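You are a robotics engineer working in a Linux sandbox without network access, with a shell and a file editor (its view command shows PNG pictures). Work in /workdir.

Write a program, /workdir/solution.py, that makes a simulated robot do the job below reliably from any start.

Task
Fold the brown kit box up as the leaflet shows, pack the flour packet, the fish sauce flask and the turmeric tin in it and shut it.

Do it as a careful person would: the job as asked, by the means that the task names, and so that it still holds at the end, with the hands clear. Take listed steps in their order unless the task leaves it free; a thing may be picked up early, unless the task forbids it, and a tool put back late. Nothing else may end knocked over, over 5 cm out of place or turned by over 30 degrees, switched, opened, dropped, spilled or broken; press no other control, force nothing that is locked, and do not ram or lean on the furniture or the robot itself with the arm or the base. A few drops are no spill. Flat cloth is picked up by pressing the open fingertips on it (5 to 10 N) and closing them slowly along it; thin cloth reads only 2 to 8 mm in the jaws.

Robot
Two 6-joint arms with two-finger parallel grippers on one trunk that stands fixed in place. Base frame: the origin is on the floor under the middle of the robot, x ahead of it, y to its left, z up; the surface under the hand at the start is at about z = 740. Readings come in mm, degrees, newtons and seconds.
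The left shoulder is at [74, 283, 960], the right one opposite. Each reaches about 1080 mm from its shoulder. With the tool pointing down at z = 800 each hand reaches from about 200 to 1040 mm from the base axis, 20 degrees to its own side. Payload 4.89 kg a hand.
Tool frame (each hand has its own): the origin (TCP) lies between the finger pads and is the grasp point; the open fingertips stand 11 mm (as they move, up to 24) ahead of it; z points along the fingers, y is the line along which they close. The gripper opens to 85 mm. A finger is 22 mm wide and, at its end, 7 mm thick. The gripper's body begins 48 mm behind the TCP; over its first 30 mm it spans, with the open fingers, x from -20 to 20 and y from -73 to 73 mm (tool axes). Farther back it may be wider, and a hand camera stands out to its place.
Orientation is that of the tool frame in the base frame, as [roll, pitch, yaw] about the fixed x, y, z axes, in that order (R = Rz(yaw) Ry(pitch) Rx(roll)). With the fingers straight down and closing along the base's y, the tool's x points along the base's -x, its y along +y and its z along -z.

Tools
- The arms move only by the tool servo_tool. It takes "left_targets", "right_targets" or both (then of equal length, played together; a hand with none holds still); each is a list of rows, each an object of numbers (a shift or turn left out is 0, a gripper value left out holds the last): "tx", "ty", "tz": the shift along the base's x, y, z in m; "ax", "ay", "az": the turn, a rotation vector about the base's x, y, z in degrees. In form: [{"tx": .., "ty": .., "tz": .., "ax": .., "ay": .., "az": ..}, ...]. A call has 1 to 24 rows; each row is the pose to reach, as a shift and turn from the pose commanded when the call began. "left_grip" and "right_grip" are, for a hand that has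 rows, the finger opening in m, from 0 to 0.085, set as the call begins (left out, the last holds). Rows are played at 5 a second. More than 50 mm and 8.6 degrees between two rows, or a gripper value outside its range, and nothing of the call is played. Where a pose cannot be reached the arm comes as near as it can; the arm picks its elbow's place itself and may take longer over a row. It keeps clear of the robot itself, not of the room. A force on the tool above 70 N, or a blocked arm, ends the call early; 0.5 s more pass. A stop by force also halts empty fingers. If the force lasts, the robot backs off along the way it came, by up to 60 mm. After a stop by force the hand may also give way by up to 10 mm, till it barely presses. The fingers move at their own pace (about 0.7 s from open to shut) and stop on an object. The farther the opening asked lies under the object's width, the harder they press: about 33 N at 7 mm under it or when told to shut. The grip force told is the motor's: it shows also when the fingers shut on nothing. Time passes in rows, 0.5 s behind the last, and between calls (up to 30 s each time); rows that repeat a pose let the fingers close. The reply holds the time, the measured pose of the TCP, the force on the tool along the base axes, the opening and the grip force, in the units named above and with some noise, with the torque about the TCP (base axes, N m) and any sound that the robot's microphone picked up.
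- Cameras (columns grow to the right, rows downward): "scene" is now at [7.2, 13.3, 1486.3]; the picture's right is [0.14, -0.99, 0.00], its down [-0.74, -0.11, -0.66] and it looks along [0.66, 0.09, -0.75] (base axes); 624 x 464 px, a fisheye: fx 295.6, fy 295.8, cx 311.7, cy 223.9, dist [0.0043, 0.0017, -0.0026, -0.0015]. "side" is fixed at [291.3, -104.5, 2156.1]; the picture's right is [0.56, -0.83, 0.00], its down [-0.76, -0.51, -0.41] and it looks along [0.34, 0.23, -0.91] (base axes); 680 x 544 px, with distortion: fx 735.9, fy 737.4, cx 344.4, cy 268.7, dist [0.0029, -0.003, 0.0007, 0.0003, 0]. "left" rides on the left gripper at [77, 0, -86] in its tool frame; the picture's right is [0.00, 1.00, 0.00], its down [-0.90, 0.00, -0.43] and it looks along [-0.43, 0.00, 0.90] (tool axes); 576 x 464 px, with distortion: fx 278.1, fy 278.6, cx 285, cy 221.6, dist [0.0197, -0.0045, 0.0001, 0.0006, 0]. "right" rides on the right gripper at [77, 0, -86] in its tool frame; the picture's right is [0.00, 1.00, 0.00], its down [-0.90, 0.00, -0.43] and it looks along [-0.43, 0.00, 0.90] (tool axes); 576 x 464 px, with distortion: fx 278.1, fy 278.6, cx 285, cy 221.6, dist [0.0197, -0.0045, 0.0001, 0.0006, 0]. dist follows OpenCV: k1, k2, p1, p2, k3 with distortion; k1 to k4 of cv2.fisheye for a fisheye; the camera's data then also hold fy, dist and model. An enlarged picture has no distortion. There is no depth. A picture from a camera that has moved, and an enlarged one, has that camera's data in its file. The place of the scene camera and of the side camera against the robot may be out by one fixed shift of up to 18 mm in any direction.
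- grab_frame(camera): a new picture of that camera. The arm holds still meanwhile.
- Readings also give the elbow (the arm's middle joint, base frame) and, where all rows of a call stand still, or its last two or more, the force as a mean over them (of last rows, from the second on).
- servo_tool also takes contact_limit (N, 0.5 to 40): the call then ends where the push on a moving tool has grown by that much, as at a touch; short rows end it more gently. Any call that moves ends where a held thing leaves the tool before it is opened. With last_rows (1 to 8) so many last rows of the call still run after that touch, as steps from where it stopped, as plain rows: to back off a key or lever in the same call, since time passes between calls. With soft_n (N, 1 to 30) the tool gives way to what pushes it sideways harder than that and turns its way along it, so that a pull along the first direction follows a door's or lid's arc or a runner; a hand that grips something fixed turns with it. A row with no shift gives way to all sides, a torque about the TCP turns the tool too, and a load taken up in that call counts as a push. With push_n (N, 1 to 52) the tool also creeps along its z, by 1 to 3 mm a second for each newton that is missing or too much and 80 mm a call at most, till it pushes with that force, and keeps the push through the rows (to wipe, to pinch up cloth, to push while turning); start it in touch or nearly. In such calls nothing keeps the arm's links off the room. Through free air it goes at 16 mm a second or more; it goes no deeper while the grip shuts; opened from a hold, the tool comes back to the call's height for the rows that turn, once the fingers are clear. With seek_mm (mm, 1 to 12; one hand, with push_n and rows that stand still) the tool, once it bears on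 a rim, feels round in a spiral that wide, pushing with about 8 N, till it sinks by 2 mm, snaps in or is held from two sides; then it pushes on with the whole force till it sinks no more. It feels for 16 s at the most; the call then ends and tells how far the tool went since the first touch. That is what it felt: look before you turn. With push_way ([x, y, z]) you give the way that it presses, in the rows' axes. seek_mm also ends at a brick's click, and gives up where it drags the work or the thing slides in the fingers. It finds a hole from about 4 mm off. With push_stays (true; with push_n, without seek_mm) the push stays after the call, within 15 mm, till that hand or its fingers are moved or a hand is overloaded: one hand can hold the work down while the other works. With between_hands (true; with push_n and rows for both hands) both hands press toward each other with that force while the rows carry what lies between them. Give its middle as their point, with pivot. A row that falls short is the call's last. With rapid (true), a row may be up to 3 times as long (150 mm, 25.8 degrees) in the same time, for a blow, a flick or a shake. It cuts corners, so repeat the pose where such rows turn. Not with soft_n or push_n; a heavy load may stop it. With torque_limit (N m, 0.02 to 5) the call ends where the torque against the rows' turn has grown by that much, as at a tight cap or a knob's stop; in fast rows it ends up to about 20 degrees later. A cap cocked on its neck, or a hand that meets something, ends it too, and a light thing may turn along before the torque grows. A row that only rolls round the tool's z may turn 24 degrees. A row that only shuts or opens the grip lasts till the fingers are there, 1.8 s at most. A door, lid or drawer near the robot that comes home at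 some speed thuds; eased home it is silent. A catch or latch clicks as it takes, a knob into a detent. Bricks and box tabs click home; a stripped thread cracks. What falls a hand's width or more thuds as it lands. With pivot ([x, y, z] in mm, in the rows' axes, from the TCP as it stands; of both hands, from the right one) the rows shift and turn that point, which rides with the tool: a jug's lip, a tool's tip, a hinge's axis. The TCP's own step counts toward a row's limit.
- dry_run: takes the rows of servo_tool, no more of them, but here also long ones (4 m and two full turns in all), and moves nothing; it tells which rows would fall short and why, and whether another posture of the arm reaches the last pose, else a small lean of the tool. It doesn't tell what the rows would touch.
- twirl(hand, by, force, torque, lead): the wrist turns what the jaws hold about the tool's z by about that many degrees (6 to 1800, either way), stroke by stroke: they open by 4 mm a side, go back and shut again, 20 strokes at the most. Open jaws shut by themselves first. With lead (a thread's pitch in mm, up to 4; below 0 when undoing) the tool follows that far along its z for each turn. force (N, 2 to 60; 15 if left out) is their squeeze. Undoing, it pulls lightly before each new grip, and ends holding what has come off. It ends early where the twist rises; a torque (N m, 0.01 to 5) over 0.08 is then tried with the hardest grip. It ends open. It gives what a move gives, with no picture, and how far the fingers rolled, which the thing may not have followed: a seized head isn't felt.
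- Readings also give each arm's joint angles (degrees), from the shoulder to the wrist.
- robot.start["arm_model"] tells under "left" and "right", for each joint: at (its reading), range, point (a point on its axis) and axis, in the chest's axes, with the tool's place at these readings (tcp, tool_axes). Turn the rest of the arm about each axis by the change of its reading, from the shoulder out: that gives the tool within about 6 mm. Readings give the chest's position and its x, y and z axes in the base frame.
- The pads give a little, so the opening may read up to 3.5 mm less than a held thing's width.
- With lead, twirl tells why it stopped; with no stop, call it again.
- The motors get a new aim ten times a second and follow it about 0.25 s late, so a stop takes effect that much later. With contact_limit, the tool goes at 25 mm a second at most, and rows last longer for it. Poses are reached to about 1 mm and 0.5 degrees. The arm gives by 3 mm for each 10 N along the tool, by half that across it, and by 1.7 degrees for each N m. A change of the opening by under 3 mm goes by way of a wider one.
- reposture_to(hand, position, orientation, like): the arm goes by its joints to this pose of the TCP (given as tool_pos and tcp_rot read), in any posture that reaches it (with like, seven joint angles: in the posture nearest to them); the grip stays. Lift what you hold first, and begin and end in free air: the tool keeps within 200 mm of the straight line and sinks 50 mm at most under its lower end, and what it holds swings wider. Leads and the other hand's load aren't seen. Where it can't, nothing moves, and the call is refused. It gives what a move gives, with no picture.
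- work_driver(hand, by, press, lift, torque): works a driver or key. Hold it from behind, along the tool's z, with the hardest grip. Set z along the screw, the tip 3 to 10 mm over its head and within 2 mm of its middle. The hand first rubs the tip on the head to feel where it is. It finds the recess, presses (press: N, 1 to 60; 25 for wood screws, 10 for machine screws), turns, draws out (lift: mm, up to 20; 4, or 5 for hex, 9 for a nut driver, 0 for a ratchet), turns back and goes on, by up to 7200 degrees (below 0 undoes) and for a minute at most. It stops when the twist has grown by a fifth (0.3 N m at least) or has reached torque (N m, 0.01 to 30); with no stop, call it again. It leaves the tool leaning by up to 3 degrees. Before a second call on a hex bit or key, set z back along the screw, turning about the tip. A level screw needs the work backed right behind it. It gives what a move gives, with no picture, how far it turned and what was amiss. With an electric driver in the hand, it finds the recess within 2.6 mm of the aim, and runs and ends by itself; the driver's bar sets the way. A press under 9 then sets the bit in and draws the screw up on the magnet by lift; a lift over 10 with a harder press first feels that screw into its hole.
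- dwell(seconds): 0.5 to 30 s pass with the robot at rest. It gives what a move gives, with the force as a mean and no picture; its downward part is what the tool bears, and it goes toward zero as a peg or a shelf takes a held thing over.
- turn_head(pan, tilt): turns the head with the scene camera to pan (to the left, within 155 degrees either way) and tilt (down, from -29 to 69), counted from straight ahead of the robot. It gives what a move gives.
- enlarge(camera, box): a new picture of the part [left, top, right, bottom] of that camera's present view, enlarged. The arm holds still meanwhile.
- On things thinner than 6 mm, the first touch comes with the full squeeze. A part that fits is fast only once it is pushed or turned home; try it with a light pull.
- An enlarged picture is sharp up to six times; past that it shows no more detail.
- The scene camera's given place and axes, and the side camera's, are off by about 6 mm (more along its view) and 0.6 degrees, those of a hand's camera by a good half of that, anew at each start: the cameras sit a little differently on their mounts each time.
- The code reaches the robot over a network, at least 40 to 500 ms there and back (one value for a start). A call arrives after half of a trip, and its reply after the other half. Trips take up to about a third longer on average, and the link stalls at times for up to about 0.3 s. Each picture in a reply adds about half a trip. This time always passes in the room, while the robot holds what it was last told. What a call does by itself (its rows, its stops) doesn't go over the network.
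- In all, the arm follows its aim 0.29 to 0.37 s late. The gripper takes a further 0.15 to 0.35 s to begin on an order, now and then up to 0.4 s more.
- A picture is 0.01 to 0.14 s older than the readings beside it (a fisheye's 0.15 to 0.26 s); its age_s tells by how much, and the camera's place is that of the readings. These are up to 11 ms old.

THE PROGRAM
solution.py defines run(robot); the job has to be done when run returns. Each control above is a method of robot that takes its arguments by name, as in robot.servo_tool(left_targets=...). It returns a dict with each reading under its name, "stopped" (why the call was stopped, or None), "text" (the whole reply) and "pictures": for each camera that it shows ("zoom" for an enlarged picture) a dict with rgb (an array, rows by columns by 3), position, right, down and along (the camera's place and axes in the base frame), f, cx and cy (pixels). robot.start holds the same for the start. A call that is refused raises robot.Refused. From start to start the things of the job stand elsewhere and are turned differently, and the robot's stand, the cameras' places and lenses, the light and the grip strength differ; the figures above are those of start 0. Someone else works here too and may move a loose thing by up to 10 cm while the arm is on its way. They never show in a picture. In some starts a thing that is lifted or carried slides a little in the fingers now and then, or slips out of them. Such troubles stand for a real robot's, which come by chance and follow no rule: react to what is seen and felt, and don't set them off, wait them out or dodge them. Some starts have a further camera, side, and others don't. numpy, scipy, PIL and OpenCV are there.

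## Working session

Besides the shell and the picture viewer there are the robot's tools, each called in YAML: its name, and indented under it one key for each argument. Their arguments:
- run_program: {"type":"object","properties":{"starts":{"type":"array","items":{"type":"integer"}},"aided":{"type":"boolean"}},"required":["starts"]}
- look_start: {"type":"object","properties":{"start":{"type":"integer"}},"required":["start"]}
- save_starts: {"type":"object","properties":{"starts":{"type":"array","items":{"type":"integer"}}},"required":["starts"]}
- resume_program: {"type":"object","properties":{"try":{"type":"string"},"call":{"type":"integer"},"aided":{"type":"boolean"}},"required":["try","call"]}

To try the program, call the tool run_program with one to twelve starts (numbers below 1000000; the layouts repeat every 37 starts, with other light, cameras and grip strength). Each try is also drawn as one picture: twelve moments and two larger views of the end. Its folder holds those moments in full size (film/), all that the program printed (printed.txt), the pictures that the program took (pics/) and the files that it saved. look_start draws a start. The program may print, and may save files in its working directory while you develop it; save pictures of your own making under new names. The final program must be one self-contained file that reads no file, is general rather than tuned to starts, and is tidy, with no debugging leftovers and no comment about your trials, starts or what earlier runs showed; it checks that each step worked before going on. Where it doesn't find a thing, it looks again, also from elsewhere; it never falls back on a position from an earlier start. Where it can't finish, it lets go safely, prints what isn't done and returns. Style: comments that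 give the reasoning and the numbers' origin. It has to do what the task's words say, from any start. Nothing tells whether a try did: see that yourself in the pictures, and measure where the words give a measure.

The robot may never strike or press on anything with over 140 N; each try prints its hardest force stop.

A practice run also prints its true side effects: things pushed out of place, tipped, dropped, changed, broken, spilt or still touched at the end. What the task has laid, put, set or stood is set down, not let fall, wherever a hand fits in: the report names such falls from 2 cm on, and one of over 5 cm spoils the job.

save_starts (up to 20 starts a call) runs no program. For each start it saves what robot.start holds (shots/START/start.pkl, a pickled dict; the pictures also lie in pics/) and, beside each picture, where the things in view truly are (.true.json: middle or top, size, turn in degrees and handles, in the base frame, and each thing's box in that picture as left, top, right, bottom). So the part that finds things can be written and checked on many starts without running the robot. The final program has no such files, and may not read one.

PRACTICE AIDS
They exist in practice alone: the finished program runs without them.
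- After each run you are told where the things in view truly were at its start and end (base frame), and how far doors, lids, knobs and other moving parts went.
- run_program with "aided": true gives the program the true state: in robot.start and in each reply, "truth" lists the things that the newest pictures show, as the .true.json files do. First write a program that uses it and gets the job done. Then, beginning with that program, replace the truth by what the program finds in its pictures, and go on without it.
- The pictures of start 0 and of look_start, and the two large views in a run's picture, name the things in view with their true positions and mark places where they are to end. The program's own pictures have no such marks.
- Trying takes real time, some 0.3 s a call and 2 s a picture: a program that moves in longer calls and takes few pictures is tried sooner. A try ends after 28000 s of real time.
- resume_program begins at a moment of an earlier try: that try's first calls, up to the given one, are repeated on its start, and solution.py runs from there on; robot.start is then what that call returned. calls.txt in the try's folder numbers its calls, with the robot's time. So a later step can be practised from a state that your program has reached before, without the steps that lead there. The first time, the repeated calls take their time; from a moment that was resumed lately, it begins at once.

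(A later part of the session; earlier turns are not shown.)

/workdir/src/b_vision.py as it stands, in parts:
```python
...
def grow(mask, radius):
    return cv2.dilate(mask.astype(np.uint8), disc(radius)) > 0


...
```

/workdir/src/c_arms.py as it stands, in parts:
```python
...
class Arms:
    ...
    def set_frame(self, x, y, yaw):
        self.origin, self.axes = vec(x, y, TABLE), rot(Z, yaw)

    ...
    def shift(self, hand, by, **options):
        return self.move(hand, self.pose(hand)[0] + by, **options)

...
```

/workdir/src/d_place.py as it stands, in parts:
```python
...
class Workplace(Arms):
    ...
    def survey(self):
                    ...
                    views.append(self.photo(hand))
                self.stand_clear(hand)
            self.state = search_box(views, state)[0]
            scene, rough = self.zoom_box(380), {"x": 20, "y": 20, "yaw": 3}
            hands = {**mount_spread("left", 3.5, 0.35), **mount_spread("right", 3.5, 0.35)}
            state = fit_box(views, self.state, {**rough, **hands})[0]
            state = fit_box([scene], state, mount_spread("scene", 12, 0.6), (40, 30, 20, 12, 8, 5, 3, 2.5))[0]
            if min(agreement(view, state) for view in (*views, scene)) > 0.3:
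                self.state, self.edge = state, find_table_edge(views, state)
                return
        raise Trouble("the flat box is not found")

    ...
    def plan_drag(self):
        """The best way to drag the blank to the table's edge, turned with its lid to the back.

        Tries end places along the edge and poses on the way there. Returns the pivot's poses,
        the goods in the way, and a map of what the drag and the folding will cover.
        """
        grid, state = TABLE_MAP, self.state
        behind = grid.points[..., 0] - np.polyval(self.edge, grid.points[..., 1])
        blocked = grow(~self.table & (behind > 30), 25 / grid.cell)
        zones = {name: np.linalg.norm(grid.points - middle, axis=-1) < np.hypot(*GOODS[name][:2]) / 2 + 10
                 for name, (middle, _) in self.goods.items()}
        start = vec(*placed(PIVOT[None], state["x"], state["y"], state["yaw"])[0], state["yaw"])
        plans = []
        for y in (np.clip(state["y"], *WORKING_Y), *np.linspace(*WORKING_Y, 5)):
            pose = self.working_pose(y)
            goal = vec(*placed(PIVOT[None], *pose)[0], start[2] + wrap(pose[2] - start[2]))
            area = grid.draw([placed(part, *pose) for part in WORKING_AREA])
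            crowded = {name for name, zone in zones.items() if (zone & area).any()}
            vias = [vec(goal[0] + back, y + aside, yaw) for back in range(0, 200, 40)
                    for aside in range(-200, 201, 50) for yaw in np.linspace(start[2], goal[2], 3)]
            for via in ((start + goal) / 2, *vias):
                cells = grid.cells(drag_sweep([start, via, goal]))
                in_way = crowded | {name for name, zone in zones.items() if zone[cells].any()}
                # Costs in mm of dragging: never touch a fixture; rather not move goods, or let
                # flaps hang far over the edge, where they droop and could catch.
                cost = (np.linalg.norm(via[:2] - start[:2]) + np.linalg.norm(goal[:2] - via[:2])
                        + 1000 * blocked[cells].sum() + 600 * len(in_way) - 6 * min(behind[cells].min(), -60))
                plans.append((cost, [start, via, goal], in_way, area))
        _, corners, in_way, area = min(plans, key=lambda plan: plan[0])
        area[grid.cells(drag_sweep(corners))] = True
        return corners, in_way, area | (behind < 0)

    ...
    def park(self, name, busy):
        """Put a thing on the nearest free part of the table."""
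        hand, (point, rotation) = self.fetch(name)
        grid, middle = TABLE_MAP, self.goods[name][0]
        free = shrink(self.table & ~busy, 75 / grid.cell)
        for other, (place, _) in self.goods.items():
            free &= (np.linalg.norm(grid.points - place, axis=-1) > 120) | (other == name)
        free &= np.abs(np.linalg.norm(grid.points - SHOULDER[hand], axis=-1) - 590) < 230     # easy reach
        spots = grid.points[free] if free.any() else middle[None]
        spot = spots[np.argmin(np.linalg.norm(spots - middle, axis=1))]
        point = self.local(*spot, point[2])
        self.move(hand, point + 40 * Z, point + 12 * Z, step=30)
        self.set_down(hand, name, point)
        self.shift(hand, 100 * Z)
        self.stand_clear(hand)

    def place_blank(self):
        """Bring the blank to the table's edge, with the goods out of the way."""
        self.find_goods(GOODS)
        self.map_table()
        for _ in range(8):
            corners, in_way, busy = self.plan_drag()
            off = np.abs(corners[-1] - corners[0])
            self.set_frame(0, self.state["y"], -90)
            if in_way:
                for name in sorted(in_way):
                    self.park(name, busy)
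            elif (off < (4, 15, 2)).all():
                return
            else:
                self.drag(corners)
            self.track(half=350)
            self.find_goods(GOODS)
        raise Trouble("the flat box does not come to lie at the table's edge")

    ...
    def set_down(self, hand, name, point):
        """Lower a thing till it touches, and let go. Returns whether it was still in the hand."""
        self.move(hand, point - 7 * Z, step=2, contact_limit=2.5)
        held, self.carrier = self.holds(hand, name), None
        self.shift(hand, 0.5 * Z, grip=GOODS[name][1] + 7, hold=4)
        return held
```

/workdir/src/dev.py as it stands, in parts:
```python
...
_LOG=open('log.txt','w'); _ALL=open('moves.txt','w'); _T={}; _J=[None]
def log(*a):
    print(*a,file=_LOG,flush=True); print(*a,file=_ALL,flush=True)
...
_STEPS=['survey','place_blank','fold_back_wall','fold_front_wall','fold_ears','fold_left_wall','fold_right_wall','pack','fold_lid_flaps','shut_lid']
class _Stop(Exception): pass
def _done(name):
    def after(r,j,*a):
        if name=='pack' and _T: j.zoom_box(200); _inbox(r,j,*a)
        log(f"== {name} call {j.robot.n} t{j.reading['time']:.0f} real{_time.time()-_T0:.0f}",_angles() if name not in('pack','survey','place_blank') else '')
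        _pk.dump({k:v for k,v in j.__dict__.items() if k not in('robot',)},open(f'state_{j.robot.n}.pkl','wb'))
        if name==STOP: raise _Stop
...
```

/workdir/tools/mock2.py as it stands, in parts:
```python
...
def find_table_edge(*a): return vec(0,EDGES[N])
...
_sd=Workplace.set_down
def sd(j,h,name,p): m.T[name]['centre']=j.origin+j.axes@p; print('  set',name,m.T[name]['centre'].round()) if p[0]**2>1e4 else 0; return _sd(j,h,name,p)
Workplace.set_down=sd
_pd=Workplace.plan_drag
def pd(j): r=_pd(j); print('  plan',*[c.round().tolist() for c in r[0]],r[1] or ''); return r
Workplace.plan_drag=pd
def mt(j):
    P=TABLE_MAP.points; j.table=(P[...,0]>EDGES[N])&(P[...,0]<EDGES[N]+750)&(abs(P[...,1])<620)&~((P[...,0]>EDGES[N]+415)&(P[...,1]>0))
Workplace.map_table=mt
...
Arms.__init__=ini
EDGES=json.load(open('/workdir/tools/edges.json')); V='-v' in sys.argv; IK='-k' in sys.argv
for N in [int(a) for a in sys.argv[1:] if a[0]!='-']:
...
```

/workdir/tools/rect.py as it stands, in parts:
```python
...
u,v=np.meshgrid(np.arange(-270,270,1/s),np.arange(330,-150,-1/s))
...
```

View /workdir/start0/pics/000_scene.png

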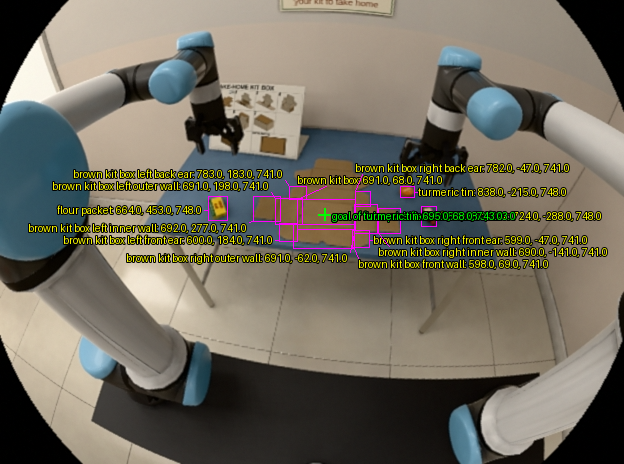

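```bash
cd /workdir && sed -i 's/&~((P\[...,0\]>EDGES\[N\]+415)&(P\[...,1\]>0))/\&~((P[...,0]>EDGES[N]+430)\&(P[...,1]>165))/' tools/mock2.py && cat tools/kin.py && time python3 tools/mock2.py 0 -k; python3 tools/mock2.py $(seq 0 36) | grep -v "folded, packed" | cut -c1-150
```

```text
import numpy as np
from scipy.spatial.transform import Rotation as Rot
class Kin:
    def __init__(s,m,chest=(0,0,960)):
        k=[0,1,3,4,5,6]; s.at=np.array(m['at'])[k]; s.rng=np.array(m['range'])[k]; s.P=np.array(m['point'])[k]+chest
        s.a=np.array(m['axis'])[k]; s.a/=np.linalg.norm(s.a,axis=1)[:,None]; s.t=np.array(m['tcp'])+chest; s.R=Rot.from_matrix(np.array(m['tool_axes']).T).as_matrix()
    def fk(s,q):
        R=np.eye(3); t=np.zeros(3); P=[];Ax=[]; s.T=[]
        for i in range(6):
            P.append(R@s.P[i]+t); Ax.append(R@s.a[i])
            a=s.a[i]; th=np.radians(q[i]-s.at[i]); K=np.array([[0,-a[2],a[1]],[a[2],0,-a[0]],[-a[1],a[0],0]])
            Ri=np.eye(3)+np.sin(th)*K+(1-np.cos(th))*K@K
            t=t+R@(s.P[i]-Ri@s.P[i]); R=R@Ri; s.T.append((R,t))
        return R@s.t+t,R@s.R,np.array(P),np.array(Ax)
    def ik(s,p,R,q,n=30):
        q=np.array(q,float)
        for _ in range(n):
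            t,Rc,P,Ax=s.fk(q); e=np.r_[p-t,300*Rot.from_matrix(R@Rc.T).as_rotvec()]
            if np.linalg.norm(e)<0.02: break
            J=np.vstack([np.cross(Ax,t-P).T,300*Ax.T]); d=np.degrees(np.linalg.solve(J.T@J+4*np.eye(6),J.T@e)); q+=d*min(1,15/np.abs(d).max())
        return q,np.linalg.norm(e)
start 0 543
  plan [721.0, 68.0, -90.0] [648.0, 30.0, -90.0] [648.0, 30.0, -90.0] {'turmeric tin', 'fish sauce flask'}
  set fish sauce flask [ 770. -328.  746.]
  set turmeric tin [ 850. -304.  746.]
  plan [721.0, 68.0, -90.0] [648.0, 30.0, -90.0] [648.0, 30.0, -90.0] 
  plan [648.0, 30.0, -90.0] [648.0, 30.0, -90.0] [648.0, 30.0, -90.0] 
  IK call 35 ['raise_back_wall', 'fold_back_wall', 'run'] right [-21.  -5. 166. 130.  36.  53.] 0
  IK call 38 ['raise_back_wall', 'fold_back_wall', 'run'] right [-10.  49. 166. 198.  31.  71.] 0
  IK call 43 ['raise_back_wall', 'fold_back_wall', 'run'] right [ 33.   1. 165. 167.  38.  91.] 0
  IK call 44 ['raise_back_wall', 'fold_back_wall', 'run'] right [ 32.  13. 166. 179.  38.  90.] 0
  IK call 45 ['raise_back_wall', 'fold_back_wall', 'run'] right [ 32.  25. 166. 192.  38.  90.] 0
  IK call 46 ['raise_back_wall', 'fold_back_wall', 'run'] right [ 36.  36. 167. 209.  38.  96.] 0
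  IK call 48 ['raise_back_wall', 'fold_back_wall', 'run'] right [-27. -41. 166.  77.  66.  20.] 0
  IK call 53 ['raise_front_wall', 'fold_front_wall', 'run'] right [-57. -89. 165.  19.  89.  -3.] 101
The box is folded, packed and shut.
   219 calls 574 s
start 0 543
  plan [721.0, 68.0, -90.0] [648.0, 30.0, -90.0] [648.0, 30.0, -90.0] {'fish sauce flask', 'turmeric tin'}
  set fish sauce flask [ 770. -328.  746.]
  set turmeric tin [ 850. -304.  746.]
  plan [721.0, 68.0, -90.0] [648.0, 30.0, -90.0] [648.0, 30.0, -90.0] 
  plan [648.0, 30.0, -90.0] [648.0, 30.0, -90.0] [648.0, 30.0, -90.0] 
   219 calls 574 s
start 1 548
  plan [755.0, -123.0, -114.0] [704.0, -72.0, -102.0] [653.0, -20.0, -90.0] {'flour packet'}
  set flour packet [634. 384. 746.]
  plan [755.0, -123.0, -114.0] [704.0, -72.0, -102.0] [653.0, -20.0, -90.0] 
  plan [653.0, -20.0, -90.0] [653.0, -20.0, -90.0] [653.0, -20.0, -90.0] 
   209 calls 563 s
start 2 456
  plan [761.0, -68.0, 159.0] [661.0, -44.0, 214.0] [561.0, -20.0, 270.0] 
  plan [561.0, -20.0, -90.0] [561.0, -20.0, -90.0] [561.0, -20.0, -90.0] 
   200 calls 539 s
start 3 501
  plan [679.0, -47.0, -110.0] [643.0, -34.0, -100.0] [606.0, -20.0, -90.0] {'fish sauce flask'}
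  set fish sauce flask [ 626. -416.  746.]
  plan [679.0, -47.0, -110.0] [643.0, -34.0, -100.0] [606.0, -20.0, -90.0] 
  plan [606.0, -20.0, -90.0] [606.0, -20.0, -90.0] [606.0, -20.0, -90.0] 
   209 calls 563 s
start 4 406
  plan [590.0, -97.0, -71.0] [551.0, -59.0, -80.0] [511.0, -20.0, -90.0] {'flour packet'}
  set flour packet [538. 384. 746.]
  plan [590.0, -97.0, -71.0] [551.0, -59.0, -80.0] [511.0, -20.0, -90.0] 
  plan [511.0, -20.0, -90.0] [511.0, -20.0, -90.0] [511.0, -20.0, -90.0] 
   209 calls 556 s
start 5 447
  plan [667.0, 3.0, -88.0] [609.0, -8.0, -89.0] [552.0, -20.0, -90.0] {'turmeric tin'}
  set turmeric tin [ 754. -352.  746.]
  plan [667.0, 3.0, -88.0] [609.0, -8.0, -89.0] [552.0, -20.0, -90.0] 
  plan [552.0, -20.0, -90.0] [552.0, -20.0, -90.0] [552.0, -20.0, -90.0] 
   209 calls 559 s
start 6 549
  plan [759.0, -87.0, -71.0] [707.0, -29.0, -80.0] [654.0, 30.0, -90.0] 
  plan [654.0, 30.0, -90.0] [654.0, 30.0, -90.0] [654.0, 30.0, -90.0] 
   200 calls 539 s
start 7 547
  plan [705.0, 49.0, -92.0] [678.0, 27.0, -91.0] [652.0, 5.0, -90.0] {'fish sauce flask'}
  set fish sauce flask [ 650. -392.  746.]
  plan [705.0, 49.0, -92.0] [678.0, 27.0, -91.0] [652.0, 5.0, -90.0] 
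  plan [652.0, 5.0, -90.0] [652.0, 5.0, -90.0] [652.0, 5.0, -90.0] 
   209 calls 551 s
start 8 498
  plan [752.0, -12.0, -100.0] [677.0, 34.0, -95.0] [603.0, 80.0, -90.0] {'fish sauce flask', 'flour packet'}
  set fish sauce flask [ 810. -256.  746.]
  set flour packet [578. 480. 746.]
  plan [752.0, -12.0, -100.0] [677.0, 34.0, -95.0] [603.0, 80.0, -90.0] 
  plan [603.0, 80.0, -90.0] [603.0, 80.0, -90.0] [603.0, 80.0, -90.0] 
   220 calls 581 s
start 9 547
  plan [700.0, -47.0, -106.0] [676.0, 4.0, -98.0] [652.0, 55.0, -90.0] {'flour packet'}
  set flour packet [778. 400. 746.]
  plan [700.0, -47.0, -106.0] [676.0, 4.0, -98.0] [652.0, 55.0, -90.0] 
  plan [652.0, 55.0, -90.0] [652.0, 55.0, -90.0] [652.0, 55.0, -90.0] 
   209 calls 562 s
start 10 403
  plan [653.0, -68.0, -113.0] [580.0, -44.0, -102.0] [508.0, -20.0, -90.0] {'turmeric tin', 'flour packet'}
  set flour packet [498. 384. 746.]
  set turmeric tin [ 658. -352.  746.]
  plan [653.0, -68.0, -113.0] [580.0, -44.0, -102.0] [508.0, -20.0, -90.0] 
  plan [508.0, -20.0, -90.0] [508.0, -20.0, -90.0] [508.0, -20.0, -90.0] 
   220 calls 580 s
start 11 498
  plan [760.0, 99.0, 176.0] [603.0, -220.0, 176.0] [603.0, -20.0, 270.0] {'fish sauce flask', 'turmeric tin', 'flour packet'}
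  set fish sauce flask [ 874. -376.  746.]
  set flour packet [618. 384. 746.]
  set turmeric tin [ 746. -520.  746.]
  plan [760.0, 99.0, 176.0] [603.0, -220.0, 176.0] [603.0, -20.0, 270.0] 
  plan [603.0, -20.0, -90.0] [603.0, -20.0, -90.0] [603.0, -20.0, -90.0] 
   232 calls 613 s
start 12 453
  plan [604.0, 60.0, -124.0] [581.0, 58.0, -107.0] [558.0, 55.0, -90.0] {'fish sauce flask', 'flour packet'}
  set fish sauce flask [ 762. -280.  746.]
  set flour packet [690. 392. 746.]
  plan [604.0, 60.0, -124.0] [581.0, 58.0, -107.0] [558.0, 55.0, -90.0] 
  plan [558.0, 55.0, -90.0] [558.0, 55.0, -90.0] [558.0, 55.0, -90.0] 
   219 calls 574 s
start 13 550
  plan [757.0, -108.0, -104.0] [706.0, -64.0, -97.0] [655.0, -20.0, -90.0] {'fish sauce flask', 'flour packet'}
  set fish sauce flask [ 730. -424.  746.]
  set flour packet [794. 312. 746.]
  plan [757.0, -108.0, -104.0] [706.0, -64.0, -97.0] [655.0, -20.0, -90.0] 
  plan [655.0, -20.0, -90.0] [655.0, -20.0, -90.0] [655.0, -20.0, -90.0] 
   219 calls 582 s
start 14 452
  plan [610.0, 117.0, -99.0] [557.0, 80.0, -94.0] [557.0, 80.0, -90.0] {'fish sauce flask', 'turmeric tin'}
  set fish sauce flask [ 714. -256.  746.]
  set turmeric tin [ 594. -320.  746.]
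  plan [610.0, 117.0, -99.0] [557.0, 80.0, -94.0] [557.0, 80.0, -90.0] 
  plan [557.0, 80.0, -90.0] [557.0, 80.0, -90.0] [557.0, 80.0, -90.0] 
   219 calls 573 s
start 15 394
  plan [580.0, -107.0, -59.0] [539.0, -63.0, -74.0] [499.0, -20.0, -90.0] 
  plan [499.0, -20.0, -90.0] [499.0, -20.0, -90.0] [499.0, -20.0, -90.0] 
   200 calls 537 s
start 16 548
  plan [732.0, 40.0, -100.0] [692.0, 42.0, -95.0] [653.0, 45.0, -90.0] {'flour packet'}
  set flour packet [714. 440. 746.]
  plan [732.0, 40.0, -100.0] [692.0, 42.0, -95.0] [653.0, 45.0, -90.0] 
  plan [653.0, 45.0, -90.0] [653.0, 45.0, -90.0] [653.0, 45.0, -90.0] 
   209 calls 560 s
start 17 538
  plan [722.0, -75.0, -118.0] [683.0, -23.0, -104.0] [643.0, 30.0, -90.0] 
  plan [643.0, 30.0, -90.0] [643.0, 30.0, -90.0] [643.0, 30.0, -90.0] 
   199 calls 539 s
start 18 541
  plan [764.0, 38.0, 34.0] [646.0, -37.0, -90.0] [646.0, 13.0, -90.0] {'fish sauce flask', 'flour packet'}
  set fish sauce flask [ 794. -328.  746.]
  set flour packet [650. 416. 746.]
  plan [764.0, 38.0, 34.0] [646.0, -37.0, -90.0] [646.0, 13.0, -90.0] 
  plan [646.0, 13.0, -90.0] [646.0, 13.0, -90.0] [646.0, 13.0, -90.0] 
   221 calls 588 s
start 19 504
  plan [635.0, -19.0, -116.0] [622.0, -7.0, -103.0] [609.0, 5.0, -90.0] {'turmeric tin', 'flour packet'}
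  set flour packet [618. 408. 746.]
  set turmeric tin [ 754. -328.  746.]
  plan [635.0, -19.0, -116.0] [622.0, -7.0, -103.0] [609.0, 5.0, -90.0] 
  plan [609.0, 5.0, -90.0] [609.0, 5.0, -90.0] [609.0, 5.0, -90.0] 
   219 calls 572 s
start 20 402
  plan [672.0, 97.0, -92.0] [507.0, -220.0, -92.0] [507.0, -20.0, -90.0] {'fish sauce flask', 'turmeric tin'}
  set fish sauce flask [ 770. -376.  746.]
  set turmeric tin [ 618. -440.  746.]
  plan [672.0, 97.0, -92.0] [507.0, -220.0, -92.0] [507.0, -20.0, -90.0] 
  plan [507.0, -20.0, -90.0] [507.0, -20.0, -90.0] [507.0, -20.0, -90.0] 
   221 calls 590 s
start 21 452
  plan [726.0, -180.0, -11.0] [641.0, -87.0, -50.0] [557.0, 5.0, -90.0] {'flour packet'}
  set flour packet [690. 344. 746.]
  plan [726.0, -180.0, -11.0] [641.0, -87.0, -50.0] [557.0, 5.0, -90.0] 
  plan [557.0, 5.0, -90.0] [557.0, 5.0, -90.0] [557.0, 5.0, -90.0] 
   211 calls 564 s
start 22 458
  plan [681.0, -62.0, -10.0] [622.0, -4.0, -50.0] [563.0, 55.0, -90.0] {'flour packet'}
  set flour packet [538. 456. 746.]
  plan [681.0, -62.0, -10.0] [622.0, -4.0, -50.0] [563.0, 55.0, -90.0] 
  plan [563.0, 55.0, -90.0] [563.0, 55.0, -90.0] [563.0, 55.0, -90.0] 
   210 calls 567 s
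start 23 499
  plan [769.0, 11.0, 15.0] [724.0, 30.0, 15.0] [604.0, 30.0, -90.0] 
  plan [604.0, 30.0, -90.0] [604.0, 30.0, -90.0] [604.0, 30.0, -90.0] 
   200 calls 542 s
start 24 549
  plan [741.0, -12.0, -121.0] [697.0, 34.0, -106.0] [654.0, 80.0, -90.0] {'flour packet'}
  set flour packet [786. 416. 746.]
  plan [741.0, -12.0, -121.0] [697.0, 34.0, -106.0] [654.0, 80.0, -90.0] 
  plan [654.0, 80.0, -90.0] [654.0, 80.0, -90.0] [654.0, 80.0, -90.0] 
   210 calls 559 s
start 25 592
  plan [743.0, 18.0, -76.0] [720.0, 15.0, -83.0] [697.0, 11.0, -90.0] {'fish sauce flask', 'turmeric tin'}
  set fish sauce flask [ 890. -320.  746.]
  set turmeric tin [ 666. -392.  746.]
  plan [743.0, 18.0, -76.0] [720.0, 15.0, -83.0] [697.0, 11.0, -90.0] 
  plan [697.0, 11.0, -90.0] [697.0, 11.0, -90.0] [697.0, 11.0, -90.0] 
   219 calls 578 s
start 26 454
  plan [724.0, -44.0, -8.0] [679.0, -45.0, -8.0] [559.0, 55.0, -90.0] {'flour packet'}
  set flour packet [530. 456. 746.]
  plan [724.0, -44.0, -8.0] [679.0, -45.0, -8.0] [559.0, 55.0, -90.0] 
  plan [559.0, 55.0, -90.0] [559.0, 55.0, -90.0] [559.0, 55.0, -90.0] 
   210 calls 563 s
start 27 449
  plan [767.0, -13.0, -96.0] [660.0, -12.0, -93.0] [554.0, -10.0, -90.0] {'fish sauce flask'}
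  set fish sauce flask [ 690. -344.  746.]
  plan [767.0, -13.0, -96.0] [660.0, -12.0, -93.0] [554.0, -10.0, -90.0] 
  plan [554.0, -10.0, -90.0] [554.0, -10.0, -90.0] [554.0, -10.0, -90.0] 
   210 calls 562 s
start 28 452
  plan [629.0, -49.0, -122.0] [593.0, 16.0, -106.0] [557.0, 80.0, -90.0] {'flour packet'}
  set flour packet [690. 416. 746.]
  plan [629.0, -49.0, -122.0] [593.0, 16.0, -106.0] [557.0, 80.0, -90.0] 
  plan [557.0, 80.0, -90.0] [557.0, 80.0, -90.0] [557.0, 80.0, -90.0] 
   210 calls 560 s
start 29 445
  plan [638.0, 80.0, -103.0] [594.0, 43.0, -96.0] [550.0, 5.0, -90.0] {'fish sauce flask', 'turmeric tin'}
  set fish sauce flask [ 858. -328.  746.]
  set turmeric tin [ 674. -336.  746.]
  plan [638.0, 80.0, -103.0] [594.0, 43.0, -96.0] [550.0, 5.0, -90.0] 
  plan [550.0, 5.0, -90.0] [550.0, 5.0, -90.0] [550.0, 5.0, -90.0] 
   219 calls 575 s
start 30 500
  plan [708.0, -127.0, 46.0] [685.0, -45.0, -90.0] [605.0, 55.0, -90.0] {'flour packet'}
  set flour packet [738. 392. 746.]
  plan [708.0, -127.0, 46.0] [685.0, -45.0, -90.0] [605.0, 55.0, -90.0] 
  plan [605.0, 55.0, -90.0] [605.0, 55.0, -90.0] [605.0, 55.0, -90.0] 
   211 calls 570 s
start 31 448
  plan [643.0, -43.0, -64.0] [598.0, -31.0, -77.0] [553.0, -20.0, -90.0] {'flour packet'}
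  set flour packet [690. 312. 746.]
  plan [643.0, -43.0, -64.0] [598.0, -31.0, -77.0] [553.0, -20.0, -90.0] 
  plan [553.0, -20.0, -90.0] [553.0, -20.0, -90.0] [553.0, -20.0, -90.0] 
   209 calls 555 s
start 32 452
  plan [630.0, 95.0, -70.0] [557.0, -195.0, -70.0] [557.0, 5.0, -90.0] {'fish sauce flask', 'turmeric tin'}
  set fish sauce flask [ 754. -360.  746.]
  set turmeric tin [ 754. -360.  746.]
  plan [630.0, 95.0, -70.0] [557.0, -195.0, -70.0] [557.0, 5.0, -90.0] 
  plan [557.0, 5.0, -90.0] [557.0, 5.0, -90.0] [557.0, 5.0, -90.0] 
   221 calls 590 s
start 33 448
  plan [724.0, -80.0, -32.0] [593.0, -145.0, -32.0] [553.0, 5.0, -90.0] {'turmeric tin', 'flour packet'}
  set flour packet [690. 344. 746.]
  set turmeric tin [ 674. -416.  746.]
  plan [724.0, -80.0, -32.0] [593.0, -145.0, -32.0] [553.0, 5.0, -90.0] 
  plan [553.0, 5.0, -90.0] [553.0, 5.0, -90.0] [553.0, 5.0, -90.0] 
   220 calls 589 s
start 34 600
  plan [793.0, 78.0, -163.0] [705.0, -20.0, -90.0] [705.0, -20.0, -90.0] {'fish sauce flask', 'turmeric tin'}
  set fish sauce flask [ 834. -360.  746.]
  set turmeric tin [ 674. -416.  746.]
  plan [793.0, 78.0, -163.0] [705.0, -20.0, -90.0] [705.0, -20.0, -90.0] 
  plan [705.0, -20.0, -90.0] [705.0, -20.0, -90.0] [705.0, -20.0, -90.0] 
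   220 calls 580 s
start 35 547
  plan [785.0, 124.0, -156.0] [652.0, 55.0, -90.0] [652.0, 55.0, -90.0] {'fish sauce flask', 'turmeric tin'}
  set fish sauce flask [ 778. -288.  746.]
  set turmeric tin [ 642. -344.  746.]
  plan [785.0, 124.0, -156.0] [652.0, 55.0, -90.0] [652.0, 55.0, -90.0] 
  plan [652.0, 55.0, -90.0] [652.0, 55.0, -90.0] [652.0, 55.0, -90.0] 
   220 calls 576 s
start 36 493
  plan [777.0, -57.0, 11.0] [598.0, 5.0, -90.0] [598.0, 5.0, -90.0] 
  plan [598.0, 5.0, -90.0] [598.0, 5.0, -90.0] [598.0, 5.0, -90.0] 
   200 calls 539 s
real	0m16.278s
user	0m15.714s
sys	0m0.591s
```

```bash
cd /workdir && python3 - <<'E'
import re
p='src/d_place.py'; s=open(p).read()
s=s.replace('''        blocked = grow(~self.table & (behind > 30), 25 / grid.cell)
''','''        clearance = grid.cell * cv2.distanceTransform(np.uint8(self.table | (behind < 30)), cv2.DIST_L2, 3)
''')
s=s.replace('''                # Costs in mm of dragging: never touch a fixture; rather not move goods, or let
                # flaps hang far over the edge, where they droop and could catch.
                cost = (np.linalg.norm(via[:2] - start[:2]) + np.linalg.norm(goal[:2] - via[:2])
                        + 1000 * blocked[cells].sum() + 600 * len(in_way) - 6 * min(behind[cells].min(), -60))
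''','''                # Costs in mm of dragging: keep 35 mm off other things; rather not move goods, or
                # let flaps hang far over the edge, where they droop and could catch.
                cost = (np.linalg.norm(via[:2] - start[:2]) + np.linalg.norm(goal[:2] - via[:2])
                        - 100 * min(clearance[cells].min(), 35) + 100 * (clearance[cells] == 0).sum()
                        + 600 * len(in_way) - 6 * min(behind[cells].min(), -60))
''')
s=s.replace('''        self.set_down(hand, name, point)
        self.shift(hand, 100 * Z)
''','''        self.set_down(hand, name, point)
        self.goods[name] = spot, self.goods[name][1]
        self.shift(hand, 100 * Z)
''')
s=s.replace('''            self.set_frame(0, self.state["y"], -90)
            if in_way:
                for name''','''            if in_way:
                self.set_frame(0, self.state["y"], -90)
                for name''')
s=s.replace('''                self.state, self.edge = state, find_table_edge(views, state)
''','''                self.state, self.edge = state, find_table_edge(views, state)
                self.set_frame(state["x"], state["y"], state["yaw"])
''')
open(p,'w').write(s)
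E
sed -i "s/def pd(j): r=_pd(j); print('  plan',\*\[c.round().tolist() for c in r\[0\]\],r\[1\] or ''); return r/def pd(j):\n    r=_pd(j)\n    if not r[1] and abs(r[0][0]-r[0][2]).max()>15 and V2: print('  plan',*[c.round().astype(int).tolist() for c in r[0]])\n    return r/" tools/mock2.py
sed -i "s/V='-v' in sys.argv;/V='-v' in sys.argv; V2='-p' in sys.argv;/; s/if p\[0\]\*\*2>1e4 else 0/if p[0]**2>1e4 and V2 else 0/" tools/mock2.py
python3 tools/mock2.py 11 20 32 33 -p | grep -v "folded, packed"; time python3 tools/mock2.py 0 4 25 6 -k | grep -v "folded, packed" | cut -c1-150 | head -40
```

```text
start 11 498
  set fish sauce flask [ 722. -448.  746.]
  set flour packet [618. 408. 746.]
  plan [760, 99, 176] [763, -95, 176] [603, 5, 270]
   221 calls 581 s
start 20 402
  set fish sauce flask [ 626. -416.  746.]
  set turmeric tin [ 770. -352.  746.]
  plan [672, 97, -92] [507, -195, -92] [507, 5, -90]
   221 calls 587 s
start 32 452
  set fish sauce flask [ 690. -304.  746.]
  set turmeric tin [ 530. -368.  746.]
  plan [630, 95, -70] [557, 30, -90] [557, 30, -90]
   219 calls 571 s
start 33 448
  set flour packet [690. 312. 746.]
  set turmeric tin [ 682. -384.  746.]
  plan [724, -80, -32] [638, -50, -61] [553, -20, -90]
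   220 calls 585 s
start 0 543
   219 calls 569 s
start 4 406
   209 calls 553 s
start 25 592
   219 calls 574 s
start 6 549
   200 calls 536 s
real	0m56.910s
user	0m56.271s
sys	0m0.699s
```

```bash
cd /workdir
./build dev place_blank
```

```text
1485 solution.py
```

run_program:
  starts: [20]
  aided: true

```text
start 20: the program crashed; ended at 4 s after 3 calls; force stops 0; side effects: none; picture: runs/031_start20/film.png
truly, at the start (base frame, mm): brown kit box middle [642.0, 98.0, 741.0], turned -92.0 degrees; flour packet middle [607.0, 433.0, 748.0], turned 167.0 degrees; brown kit box inside top [646.0, 98.0, 743.0], turned -92.0 degrees; fish sauce flask middle [630.0, -241.0, 748.0], turned 66.0 degrees; turmeric tin middle [537.0, -135.0, 748.0], turned -127.0 degrees; brown kit box right inner wall middle [635.0, -111.0, 741.0], turned to 0.0 degrees (shut 90.0, open 0.0); brown kit box right wall top middle [636.0, -71.0, 741.0], turned to 0.0 degrees (shut 90.0, open 0.0); brown kit box right outer wall middle [638.0, -32.0, 741.0], turned to -0.0 degrees (shut 90.0, open 0.0); brown kit box right front ear middle [547.0, -14.0, 741.0], turned to -0.0 degrees (shut 90.0, open 0.0); brown kit box left inner wall middle [650.0, 307.0, 741.0], turned to 0.0 degrees (shut 90.0, open 0.0); brown kit box right back ear middle [730.0, -20.0, 741.0], turned to 0.0 degrees (shut 90.0, open 0.0); brown kit box left wall top middle [648.0, 268.0, 741.0], turned to 0.0 degrees (shut 90.0, open 0.0); brown kit box left front ear middle [555.0, 217.0, 741.0], turned to -0.0 degrees (shut 90.0, open 0.0); brown kit box left outer wall middle [647.0, 228.0, 741.0], turned to -0.0 degrees (shut 90.0, open 0.0); brown kit box right lid wing middle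 [822.0, -17.0, 741.0], turned to 0.0 degrees (shut 90.0, open 0.0); brown kit box left back ear middle [738.0, 210.0, 741.0], turned to 0.0 degrees (shut 90.0, open 0.0)
truly, at the end (base frame, mm): brown kit box middle [642.0, 98.0, 741.0], turned -92.0 degrees; flour packet middle [607.0, 433.0, 748.0], turned 167.0 degrees; brown kit box inside top [646.0, 98.0, 743.0], turned -92.0 degrees; fish sauce flask middle [630.0, -241.0, 748.0], turned 66.0 degrees; turmeric tin middle [537.0, -135.0, 748.0], turned -127.0 degrees; brown kit box left front ear middle [555.0, 217.0, 741.0], turned to -0.0 degrees (shut 90.0, open 0.0); brown kit box left inner wall middle [650.0, 307.0, 741.0], turned to 0.0 degrees (shut 90.0, open 0.0); brown kit box left wall top middle [648.0, 268.0, 741.0], turned to 0.0 degrees (shut 90.0, open 0.0); brown kit box left outer wall middle [647.0, 228.0, 741.0], turned to -0.0 degrees (shut 90.0, open 0.0)
truly, parts that move: brown kit box right inner wall turns from 90 (shut) to 0 (open) degrees: 0 at the start, 0 to 0 on the way, 0 at the end; brown kit box right wall top turns from 90 (shut) to 0 (open) degrees: 0 at the start, 0 to 0 on the way, 0 at the end; brown kit box right outer wall turns from 90 (shut) to 0 (open) degrees: -0 at the start, -0 to -0 on the way, -0 at the end; brown kit box right front ear turns from 90 (shut) to 0 (open) degrees: -0 at the start, -0 to -0 on the way, -0 at the end; brown kit box left inner wall turns from 90 (shut) to 0 (open) degrees: 0 at the start, 0 to 0 on the way, 0 at the end; brown kit box right back ear turns from 90 (shut) to 0 (open) degrees: 0 at the start, 0 to 0 on the way, 0 at the end; brown kit box left wall top turns from 90 (shut) to 0 (open) degrees: 0 at the start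, 0 to 0 on the way, 0 at the end; brown kit box left front ear turns from 90 (shut) to 0 (open) degrees: -0 at the start, -0 to -0 on the way, -0 at the end
Traceback (most recent call last):
  File "solution.py", line 1484, in run
    try: _run(_Proxy(robot))
         ~~~~^^^^^^^^^^^^^^^
  File "solution.py", line 1406, in run
    step()
    ~~~~^^
  File "solution.py", line 1454, in wrapped
    r=old(*a,**k); after(r,*a,**k); return r
  File "solution.py", line 1454, in wrapped
    r=old(*a,**k); after(r,*a,**k); return r
  File "solution.py", line 748, in survey
    self.overview = self.photo("scene")
                    ~~~~~~~~~~^^^^^^^^^
  File "solution.py", line 721, in photo
    return View(camera, self.robot.grab_frame(camera=camera)["pictures"][camera])
                        ~~~~~~~~~~~~~~~~~~~~~^^^^^^^^^^^^^^^
  File "solution.py", line 1436, in call
    r=getattr(s.r,name)(**k); s.n+=1; _note(r); j=_J[0]
                                      ~~~~~^^^
  File "solution.py", line 1424, in _note
    for t in r.get('truth') or []: _T[t['name'].replace('brown kit box','').strip() or 'box']={**t,'when':r['time']}
                                                                                                          ~^^^^^^^^
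KeyError: 'time'
```

```bash
cd /workdir && sed -i "s/'when':r\['time'\]/'when':r.get('time')/" src/dev.py && ./build dev place_blank
```

```text
1485 solution.py
```

run_program:
  starts: [20]
  aided: true

```text
start 20: the program crashed; ended at 28 s after 14 calls; force stops 0; side effects: none; picture: runs/032_start20/film.png
truly, at the start (base frame, mm): brown kit box middle [642.0, 98.0, 741.0], turned -92.0 degrees; flour packet middle [607.0, 433.0, 748.0], turned 167.0 degrees; brown kit box inside top [646.0, 98.0, 743.0], turned -92.0 degrees; fish sauce flask middle [630.0, -241.0, 748.0], turned 66.0 degrees; turmeric tin middle [537.0, -135.0, 748.0], turned -127.0 degrees; brown kit box right inner wall middle [635.0, -111.0, 741.0], turned to 0.0 degrees (shut 90.0, open 0.0); brown kit box right wall top middle [636.0, -71.0, 741.0], turned to 0.0 degrees (shut 90.0, open 0.0); brown kit box right outer wall middle [638.0, -32.0, 741.0], turned to -0.0 degrees (shut 90.0, open 0.0); brown kit box right front ear middle [547.0, -14.0, 741.0], turned to -0.0 degrees (shut 90.0, open 0.0); brown kit box left inner wall middle [650.0, 307.0, 741.0], turned to 0.0 degrees (shut 90.0, open 0.0); brown kit box right back ear middle [730.0, -20.0, 741.0], turned to 0.0 degrees (shut 90.0, open 0.0); brown kit box left wall top middle [648.0, 268.0, 741.0], turned to 0.0 degrees (shut 90.0, open 0.0); brown kit box left front ear middle [555.0, 217.0, 741.0], turned to -0.0 degrees (shut 90.0, open 0.0); brown kit box left outer wall middle [647.0, 228.0, 741.0], turned to -0.0 degrees (shut 90.0, open 0.0); brown kit box right lid wing middle [822.0, -17.0, 741.0], turned to 0.0 degrees (shut 90.0, open 0.0); brown kit box left back ear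 middle [738.0, 210.0, 741.0], turned to 0.0 degrees (shut 90.0, open 0.0)
truly, at the end (base frame, mm): brown kit box middle [642.0, 98.0, 741.0], turned -92.0 degrees; flour packet middle [607.0, 433.0, 748.0], turned 167.0 degrees; brown kit box inside top [646.0, 98.0, 743.0], turned -92.0 degrees; fish sauce flask middle [630.0, -241.0, 748.0], turned 66.0 degrees; turmeric tin middle [537.0, -135.0, 748.0], turned -127.0 degrees; brown kit box left front ear middle [555.0, 217.0, 741.0], turned to -0.0 degrees (shut 90.0, open 0.0); brown kit box left inner wall middle [650.0, 307.0, 741.0], turned to 0.0 degrees (shut 90.0, open 0.0); brown kit box left wall top middle [648.0, 268.0, 741.0], turned to 0.0 degrees (shut 90.0, open 0.0); brown kit box left outer wall middle [647.0, 228.0, 741.0], turned to -0.0 degrees (shut 90.0, open 0.0)
truly, parts that move: brown kit box right inner wall turns from 90 (shut) to 0 (open) degrees: 0 at the start, 0 to 0 on the way, 0 at the end; brown kit box right wall top turns from 90 (shut) to 0 (open) degrees: 0 at the start, 0 to 0 on the way, 0 at the end; brown kit box right outer wall turns from 90 (shut) to 0 (open) degrees: -0 at the start, -0 to -0 on the way, -0 at the end; brown kit box right front ear turns from 90 (shut) to 0 (open) degrees: -0 at the start, -0 to -0 on the way, -0 at the end; brown kit box left inner wall turns from 90 (shut) to 0 (open) degrees: 0 at the start, 0 to 0 on the way, 0 at the end; brown kit box right back ear turns from 90 (shut) to 0 (open) degrees: 0 at the start, 0 to 0 on the way, 0 at the end; brown kit box left wall top turns from 90 (shut) to 0 (open) degrees: 0 at the start, 0 to 0 on the way, 0 at the end; brown kit box left front ear turns from 90 (shut) to 0 (open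) degrees: -0 at the start, -0 to -0 on the way, -0 at the end
Traceback (most recent call last):
  File "solution.py", line 1484, in run
    try: _run(_Proxy(robot))
         ~~~~^^^^^^^^^^^^^^^
  File "solution.py", line 1406, in run
    step()
    ~~~~^^
  File "solution.py", line 1454, in wrapped
    r=old(*a,**k); after(r,*a,**k); return r
                   ~~~~~^^^^^^^^^^
  File "solution.py", line 1477, in after
    _pk.dump({k:v for k,v in j.__dict__.items() if k not in('robot',)},open(f'state_{j.robot.n}.pkl','wb'))
    ~~~~~~~~^^^^^^^^^^^^^^^^^^^^^^^^^^^^^^^^^^^^^^^^^^^^^^^^^^^^^^^^^^^^^^^^^^^^^^^^^^^^^^^^^^^^^^^^^^^^^^^
_pickle.PicklingError: Can't pickle <class '<run_path>.View'>: import of module '<run_path>' failed
```

```bash
cd /workdir && ./last
```

```text
/workdir/runs/032_start20
  search 646 108 -92 score 1.19
  search 640 96 -92 score 1.21
  survey x643.5 y97.9 yaw-91.9 err[ 1.5 -0.1  0.1]  edge 398.1 -0.22 scene[-0.7  3.2  2.1  0.  -0.3 -0.5  0.1] left[ 0.3  1.  -1.9 -0.  -0.3  0.1  0.3] right[ 0.8 -0.5 -0.9 -0.  -0.  -0.3  0.2]
== survey call 14 t28 real29 
```

```bash
cd /workdir && python3 - <<'E'
p='src/dev.py'; s=open(p).read()
s=s.replace("""_pk.dump({k:v for k,v in j.__dict__.items() if k not in('robot',)},open""","""_pk.dump({k:(v.picture if k=='overview' else v) for k,v in j.__dict__.items() if k not in('robot','reading')},open""")
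s=s.replace("""        r=old(*a,**k); after(r,*a,**k); return r
""","""        r=old(*a,**k)
        try: after(r,*a,**k)
        except _Stop: raise
        except Exception as e: log('DEVERR',name,repr(e))
        return r
""")
s=s.replace("class _Stop(Exception): pass\n","").replace("def log(*a):","class _Stop(Exception): pass\ndef log(*a):")
open(p,'w').write(s)
E
./build dev place_blank
```

```text
1489 solution.py
```

run_program:
  starts: [20]
  aided: true

```text
start 20: the program ran to its end; ended at 101 s after 57 calls; force stops 0; side effects: none; picture: runs/033_start20/film.png
truly, at the start (base frame, mm): brown kit box middle [642.0, 98.0, 741.0], turned -92.0 degrees; flour packet middle [607.0, 433.0, 748.0], turned 167.0 degrees; brown kit box inside top [646.0, 98.0, 743.0], turned -92.0 degrees; fish sauce flask middle [630.0, -241.0, 748.0], turned 66.0 degrees; turmeric tin middle [537.0, -135.0, 748.0], turned -127.0 degrees; brown kit box right inner wall middle [635.0, -111.0, 741.0], turned to 0.0 degrees (shut 90.0, open 0.0); brown kit box right wall top middle [636.0, -71.0, 741.0], turned to 0.0 degrees (shut 90.0, open 0.0); brown kit box right outer wall middle [638.0, -32.0, 741.0], turned to -0.0 degrees (shut 90.0, open 0.0); brown kit box right front ear middle [547.0, -14.0, 741.0], turned to -0.0 degrees (shut 90.0, open 0.0); brown kit box left inner wall middle [650.0, 307.0, 741.0], turned to 0.0 degrees (shut 90.0, open 0.0); brown kit box right back ear middle [730.0, -20.0, 741.0], turned to 0.0 degrees (shut 90.0, open 0.0); brown kit box left wall top middle [648.0, 268.0, 741.0], turned to 0.0 degrees (shut 90.0, open 0.0); brown kit box left front ear middle [555.0, 217.0, 741.0], turned to -0.0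 degrees (shut 90.0, open 0.0); brown kit box left outer wall middle [647.0, 228.0, 741.0], turned to -0.0 degrees (shut 90.0, open 0.0); brown kit box right lid wing middle [822.0, -17.0, 741.0], turned to 0.0 degrees (shut 90.0, open 0.0); brown kit box left back ear middle [738.0, 210.0, 741.0], turned to 0.0 degrees (shut 90.0, open 0.0)
truly, at the end (base frame, mm): brown kit box middle [475.0, 81.0, 741.0], turned -88.0 degrees; flour packet middle [617.0, 441.0, 748.0], turned 167.0 degrees; brown kit box inside top [479.0, 81.0, 743.0], turned -88.0 degrees; fish sauce flask middle [630.0, -241.0, 748.0], turned 66.0 degrees; turmeric tin middle [528.0, -321.0, 748.0], turned -127.0 degrees; brown kit box left inner wall middle [467.0, 290.0, 742.0], turned to -0.0 degrees (shut 90.0, open 0.0); brown kit box left wall top middle [469.0, 250.0, 742.0], turned to -0.0 degrees (shut 90.0, open 0.0); brown kit box left outer wall middle [470.0, 211.0, 742.0], turned to 0.1 degrees (shut 90.0, open 0.0); brown kit box left front ear middle [379.0, 193.0, 742.0], turned to 0.0 degrees (shut 90.0, open 0.0); brown kit box left back ear middle [562.0, 199.0, 742.0], turned to 0.0 degrees (shut 90.0, open 0.0); brown kit box right inner wall middle [482.0, -128.0, 742.0], turned to 0.0 degrees (shut 90.0, open 0.0)
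truly, parts that move: brown kit box right inner wall turns from 90 (shut) to 0 (open) degrees: 0 at the start, 0 to 0 on the way, 0 at the end; brown kit box right wall top turns from 90 (shut) to 0 (open) degrees: 0 at the start, 0 to 0 on the way, -0 at the end; brown kit box right outer wall turns from 90 (shut) to 0 (open) degrees: -0 at the start, -0 to 0.1 on the way, 0.1 at the end; brown kit box right front ear turns from 90 (shut) to 0 (open) degrees: -0 at the start, -0 to -0 on the way, 0 at the end; brown kit box left inner wall turns from 90 (shut) to 0 (open) degrees: 0 at the start, 0 to 0 on the way, -0 at the end; brown kit box right back ear turns from 90 (shut) to 0 (open) degrees: 0 at the start, 0 to 0.1 on the way, 0.1 at the end; brown kit box left wall top turns from 90 (shut) to 0 (open) degrees: 0 at the start, 0 to 0 on the way, -0 at the end; brown kit box left front ear turns from 90 (shut) to 0 (open) degrees: -0 at the start, -0 to -0 on the way, 0 at the end
```

```bash
cd /workdir && ./last
```

```text
/workdir/runs/033_start20
  search 646 108 -92 score 1.19
  search 640 96 -92 score 1.22
  survey x643.6 y97.6 yaw-91.9 err[ 1.6 -0.4  0.1]  edge 398.3 -0.13 scene[-0.4  3.2  2.   0.  -0.3 -0.5  0.2] left[ 0.2  1.3 -2.  -0.  -0.3  0.   0.3] right[ 0.8 -0.9 -0.9  0.  -0.  -0.2  0.3]
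== survey call 14 t28 real28 
  good@15 scene flour packet [606.5 430. ] 167 err[-0.5 -3. ] 0
  good@16 scene turmeric tin [ 537. -136.] 45 err[ 0. -1.] -0
  good@17 scene fish sauce flask [ 628.6 -247. ] 66 err[-1.4 -6. ] 0
  plan [673.5  96.6 -91.9] [588.3  88.4 -90.9] [503.1  80.1 -89.9] {'turmeric tin', 'flour packet'}
  good@20 left flour packet [607.8 430.9] 167 err[ 0.8 -2.1] -0
  good@31 right turmeric tin [ 537.8 -135.2] 45 err[ 0.8 -0.2] -0
  track@41 place_blank n391 a0.97 x643.4 y97.4 yaw-91.9 err[ 1.4 -0.6  0.1] 
  good@42 scene flour packet [615.4 437.4] 167 err[-1.6 -3.6] 0
  good@43 scene turmeric tin [ 528. -322.] 90 err[ 0. -1.] 0
  good@44 scene fish sauce flask [ 628.7 -247. ] 67 err[-1.3 -6. ] 1
  plan [673.4  96.4 -91.9] [588.3  88.2 -90.9] [503.1  80.1 -89.9] 
  track@54 place_blank n325 a0.82 x475.4 y80.0 yaw-87.9 err[ 0.4 -1.   0.1] 
  good@55 scene flour packet [615.5 437.6] 167 err[-1.5 -3.4] 0
  good@56 scene turmeric tin [ 528. -322.] 90 err[ 0. -1.] 0
  good@57 scene fish sauce flask [ 628.6 -247. ] 66 err[-1.4 -6. ] 0
  plan [505.4  81.1 -87.9] [504.3  80.6 -88.9] [503.1  80.1 -89.9] 
== place_blank call 57 t99 real114 
dev stop
```

```bash
cd /workdir && ./build dev
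```

```text
1489 solution.py
```

run_program:
  starts: [3]
  aided: true

```text
start 3: the program ran to its end; ended at 303 s after 164 calls; force stops 0; side effects: none; picture: runs/034_start3/film.png
truly, at the start (base frame, mm): brown kit box middle [651.0, -37.0, 741.0], turned -110.0 degrees; flour packet middle [734.0, 324.0, 748.0], turned 14.0 degrees; brown kit box inside top [654.0, -38.0, 743.0], turned -110.0 degrees; fish sauce flask middle [623.0, -345.0, 748.0], turned -62.0 degrees; turmeric tin middle [832.0, -438.0, 748.0], turned -107.0 degrees; brown kit box left front ear middle [603.0, 103.0, 741.0], turned to -0.0 degrees (shut 90.0, open 0.0); brown kit box right inner wall middle [580.0, -233.0, 741.0], turned to 0.0 degrees (shut 90.0, open 0.0); brown kit box left wall top middle [708.0, 123.0, 741.0], turned to 0.0 degrees (shut 90.0, open 0.0); brown kit box left outer wall middle [695.0, 86.0, 741.0], turned to -0.0 degrees (shut 90.0, open 0.0); brown kit box left inner wall middle [721.0, 160.0, 741.0], turned to 0.0 degrees (shut 90.0, open 0.0); brown kit box right wall top middle [593.0, -197.0, 741.0], turned to 0.0 degrees (shut 90.0, open 0.0); brown kit box front wall middle [563.0, -5.0, 741.0], turned to -0.0 degrees (shut 90.0, open 0.0); brown kit box right outer wall middle [607.0, -159.0, 741.0], turned to -0.0 degrees (shut 90.0, open 0.0); brown kit box right front ear middle [525.0, -114.0, 741.0], turned to -0.0 degrees (shut 90.0, open 0.0); brown kit box left back ear middle [776.0, 41.0, 741.0], turned to 0.0 degrees (shut 90.0, open 0.0); brown kit box right back ear middle [698.0, -176.0, 741.0], turned to 0.0 degrees (shut 90.0, open 0.0)
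truly, at the end (base frame, mm): brown kit box middle [577.0, -17.0, 741.0], turned -99.0 degrees; flour packet middle [734.0, 324.0, 748.0], turned 14.0 degrees; brown kit box inside top [581.0, -18.0, 743.0], turned -99.0 degrees; fish sauce flask middle [624.0, -420.0, 748.0], turned -62.0 degrees; turmeric tin middle [832.0, -438.0, 748.0], turned -107.0 degrees; brown kit box right inner wall middle [544.0, -224.0, 742.0], turned to -0.0 degrees (shut 90.0, open 0.0); brown kit box right wall top middle [550.0, -185.0, 742.0], turned to -0.0 degrees (shut 90.0, open 0.0); brown kit box left inner wall middle [610.0, 189.0, 742.0], turned to -0.0 degrees (shut 90.0, open 0.0); brown kit box right front ear middle [468.0, -117.0, 742.0], turned to 0.0 degrees (shut 90.0, open 0.0); brown kit box right outer wall middle [557.0, -146.0, 742.0], turned to 0.0 degrees (shut 90.0, open 0.0)
truly, parts that move: brown kit box left front ear turns from 90 (shut) to 0 (open) degrees: -0 at the start, -0 to 0.1 on the way, 0 at the end; brown kit box right inner wall turns from 90 (shut) to 0 (open) degrees: 0 at the start, 0 to 0 on the way, -0 at the end; brown kit box left wall top turns from 90 (shut) to 0 (open) degrees: 0 at the start, -0.1 to 0 on the way, -0 at the end; brown kit box left outer wall turns from 90 (shut) to 0 (open) degrees: -0 at the start, -0 to 0.2 on the way, 0 at the end; brown kit box left inner wall turns from 90 (shut) to 0 (open) degrees: 0 at the start, 0 to 0 on the way, -0 at the end; brown kit box right wall top turns from 90 (shut) to 0 (open) degrees: 0 at the start, 0 to 0 on the way, -0 at the end; brown kit box front wall turns from 90 (shut) to 0 (open) degrees: -0 at the start, -0 to 0.2 on the way, 0.2 at the end; brown kit box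 right outer wall turns from 90 (shut) to 0 (open) degrees: -0 at the start, -0 to 0.2 on the way, 0 at the end
Stopped: not found: fish sauce flask. Not done: lay it at the table's edge, fold the back wall, fold the front wall, fold the ears, fold the left wall, fold the right wall, pack the fish sauce flask, pack the flour packet, pack the turmeric tin, fold the tuck and the wings, shut the lid.
```

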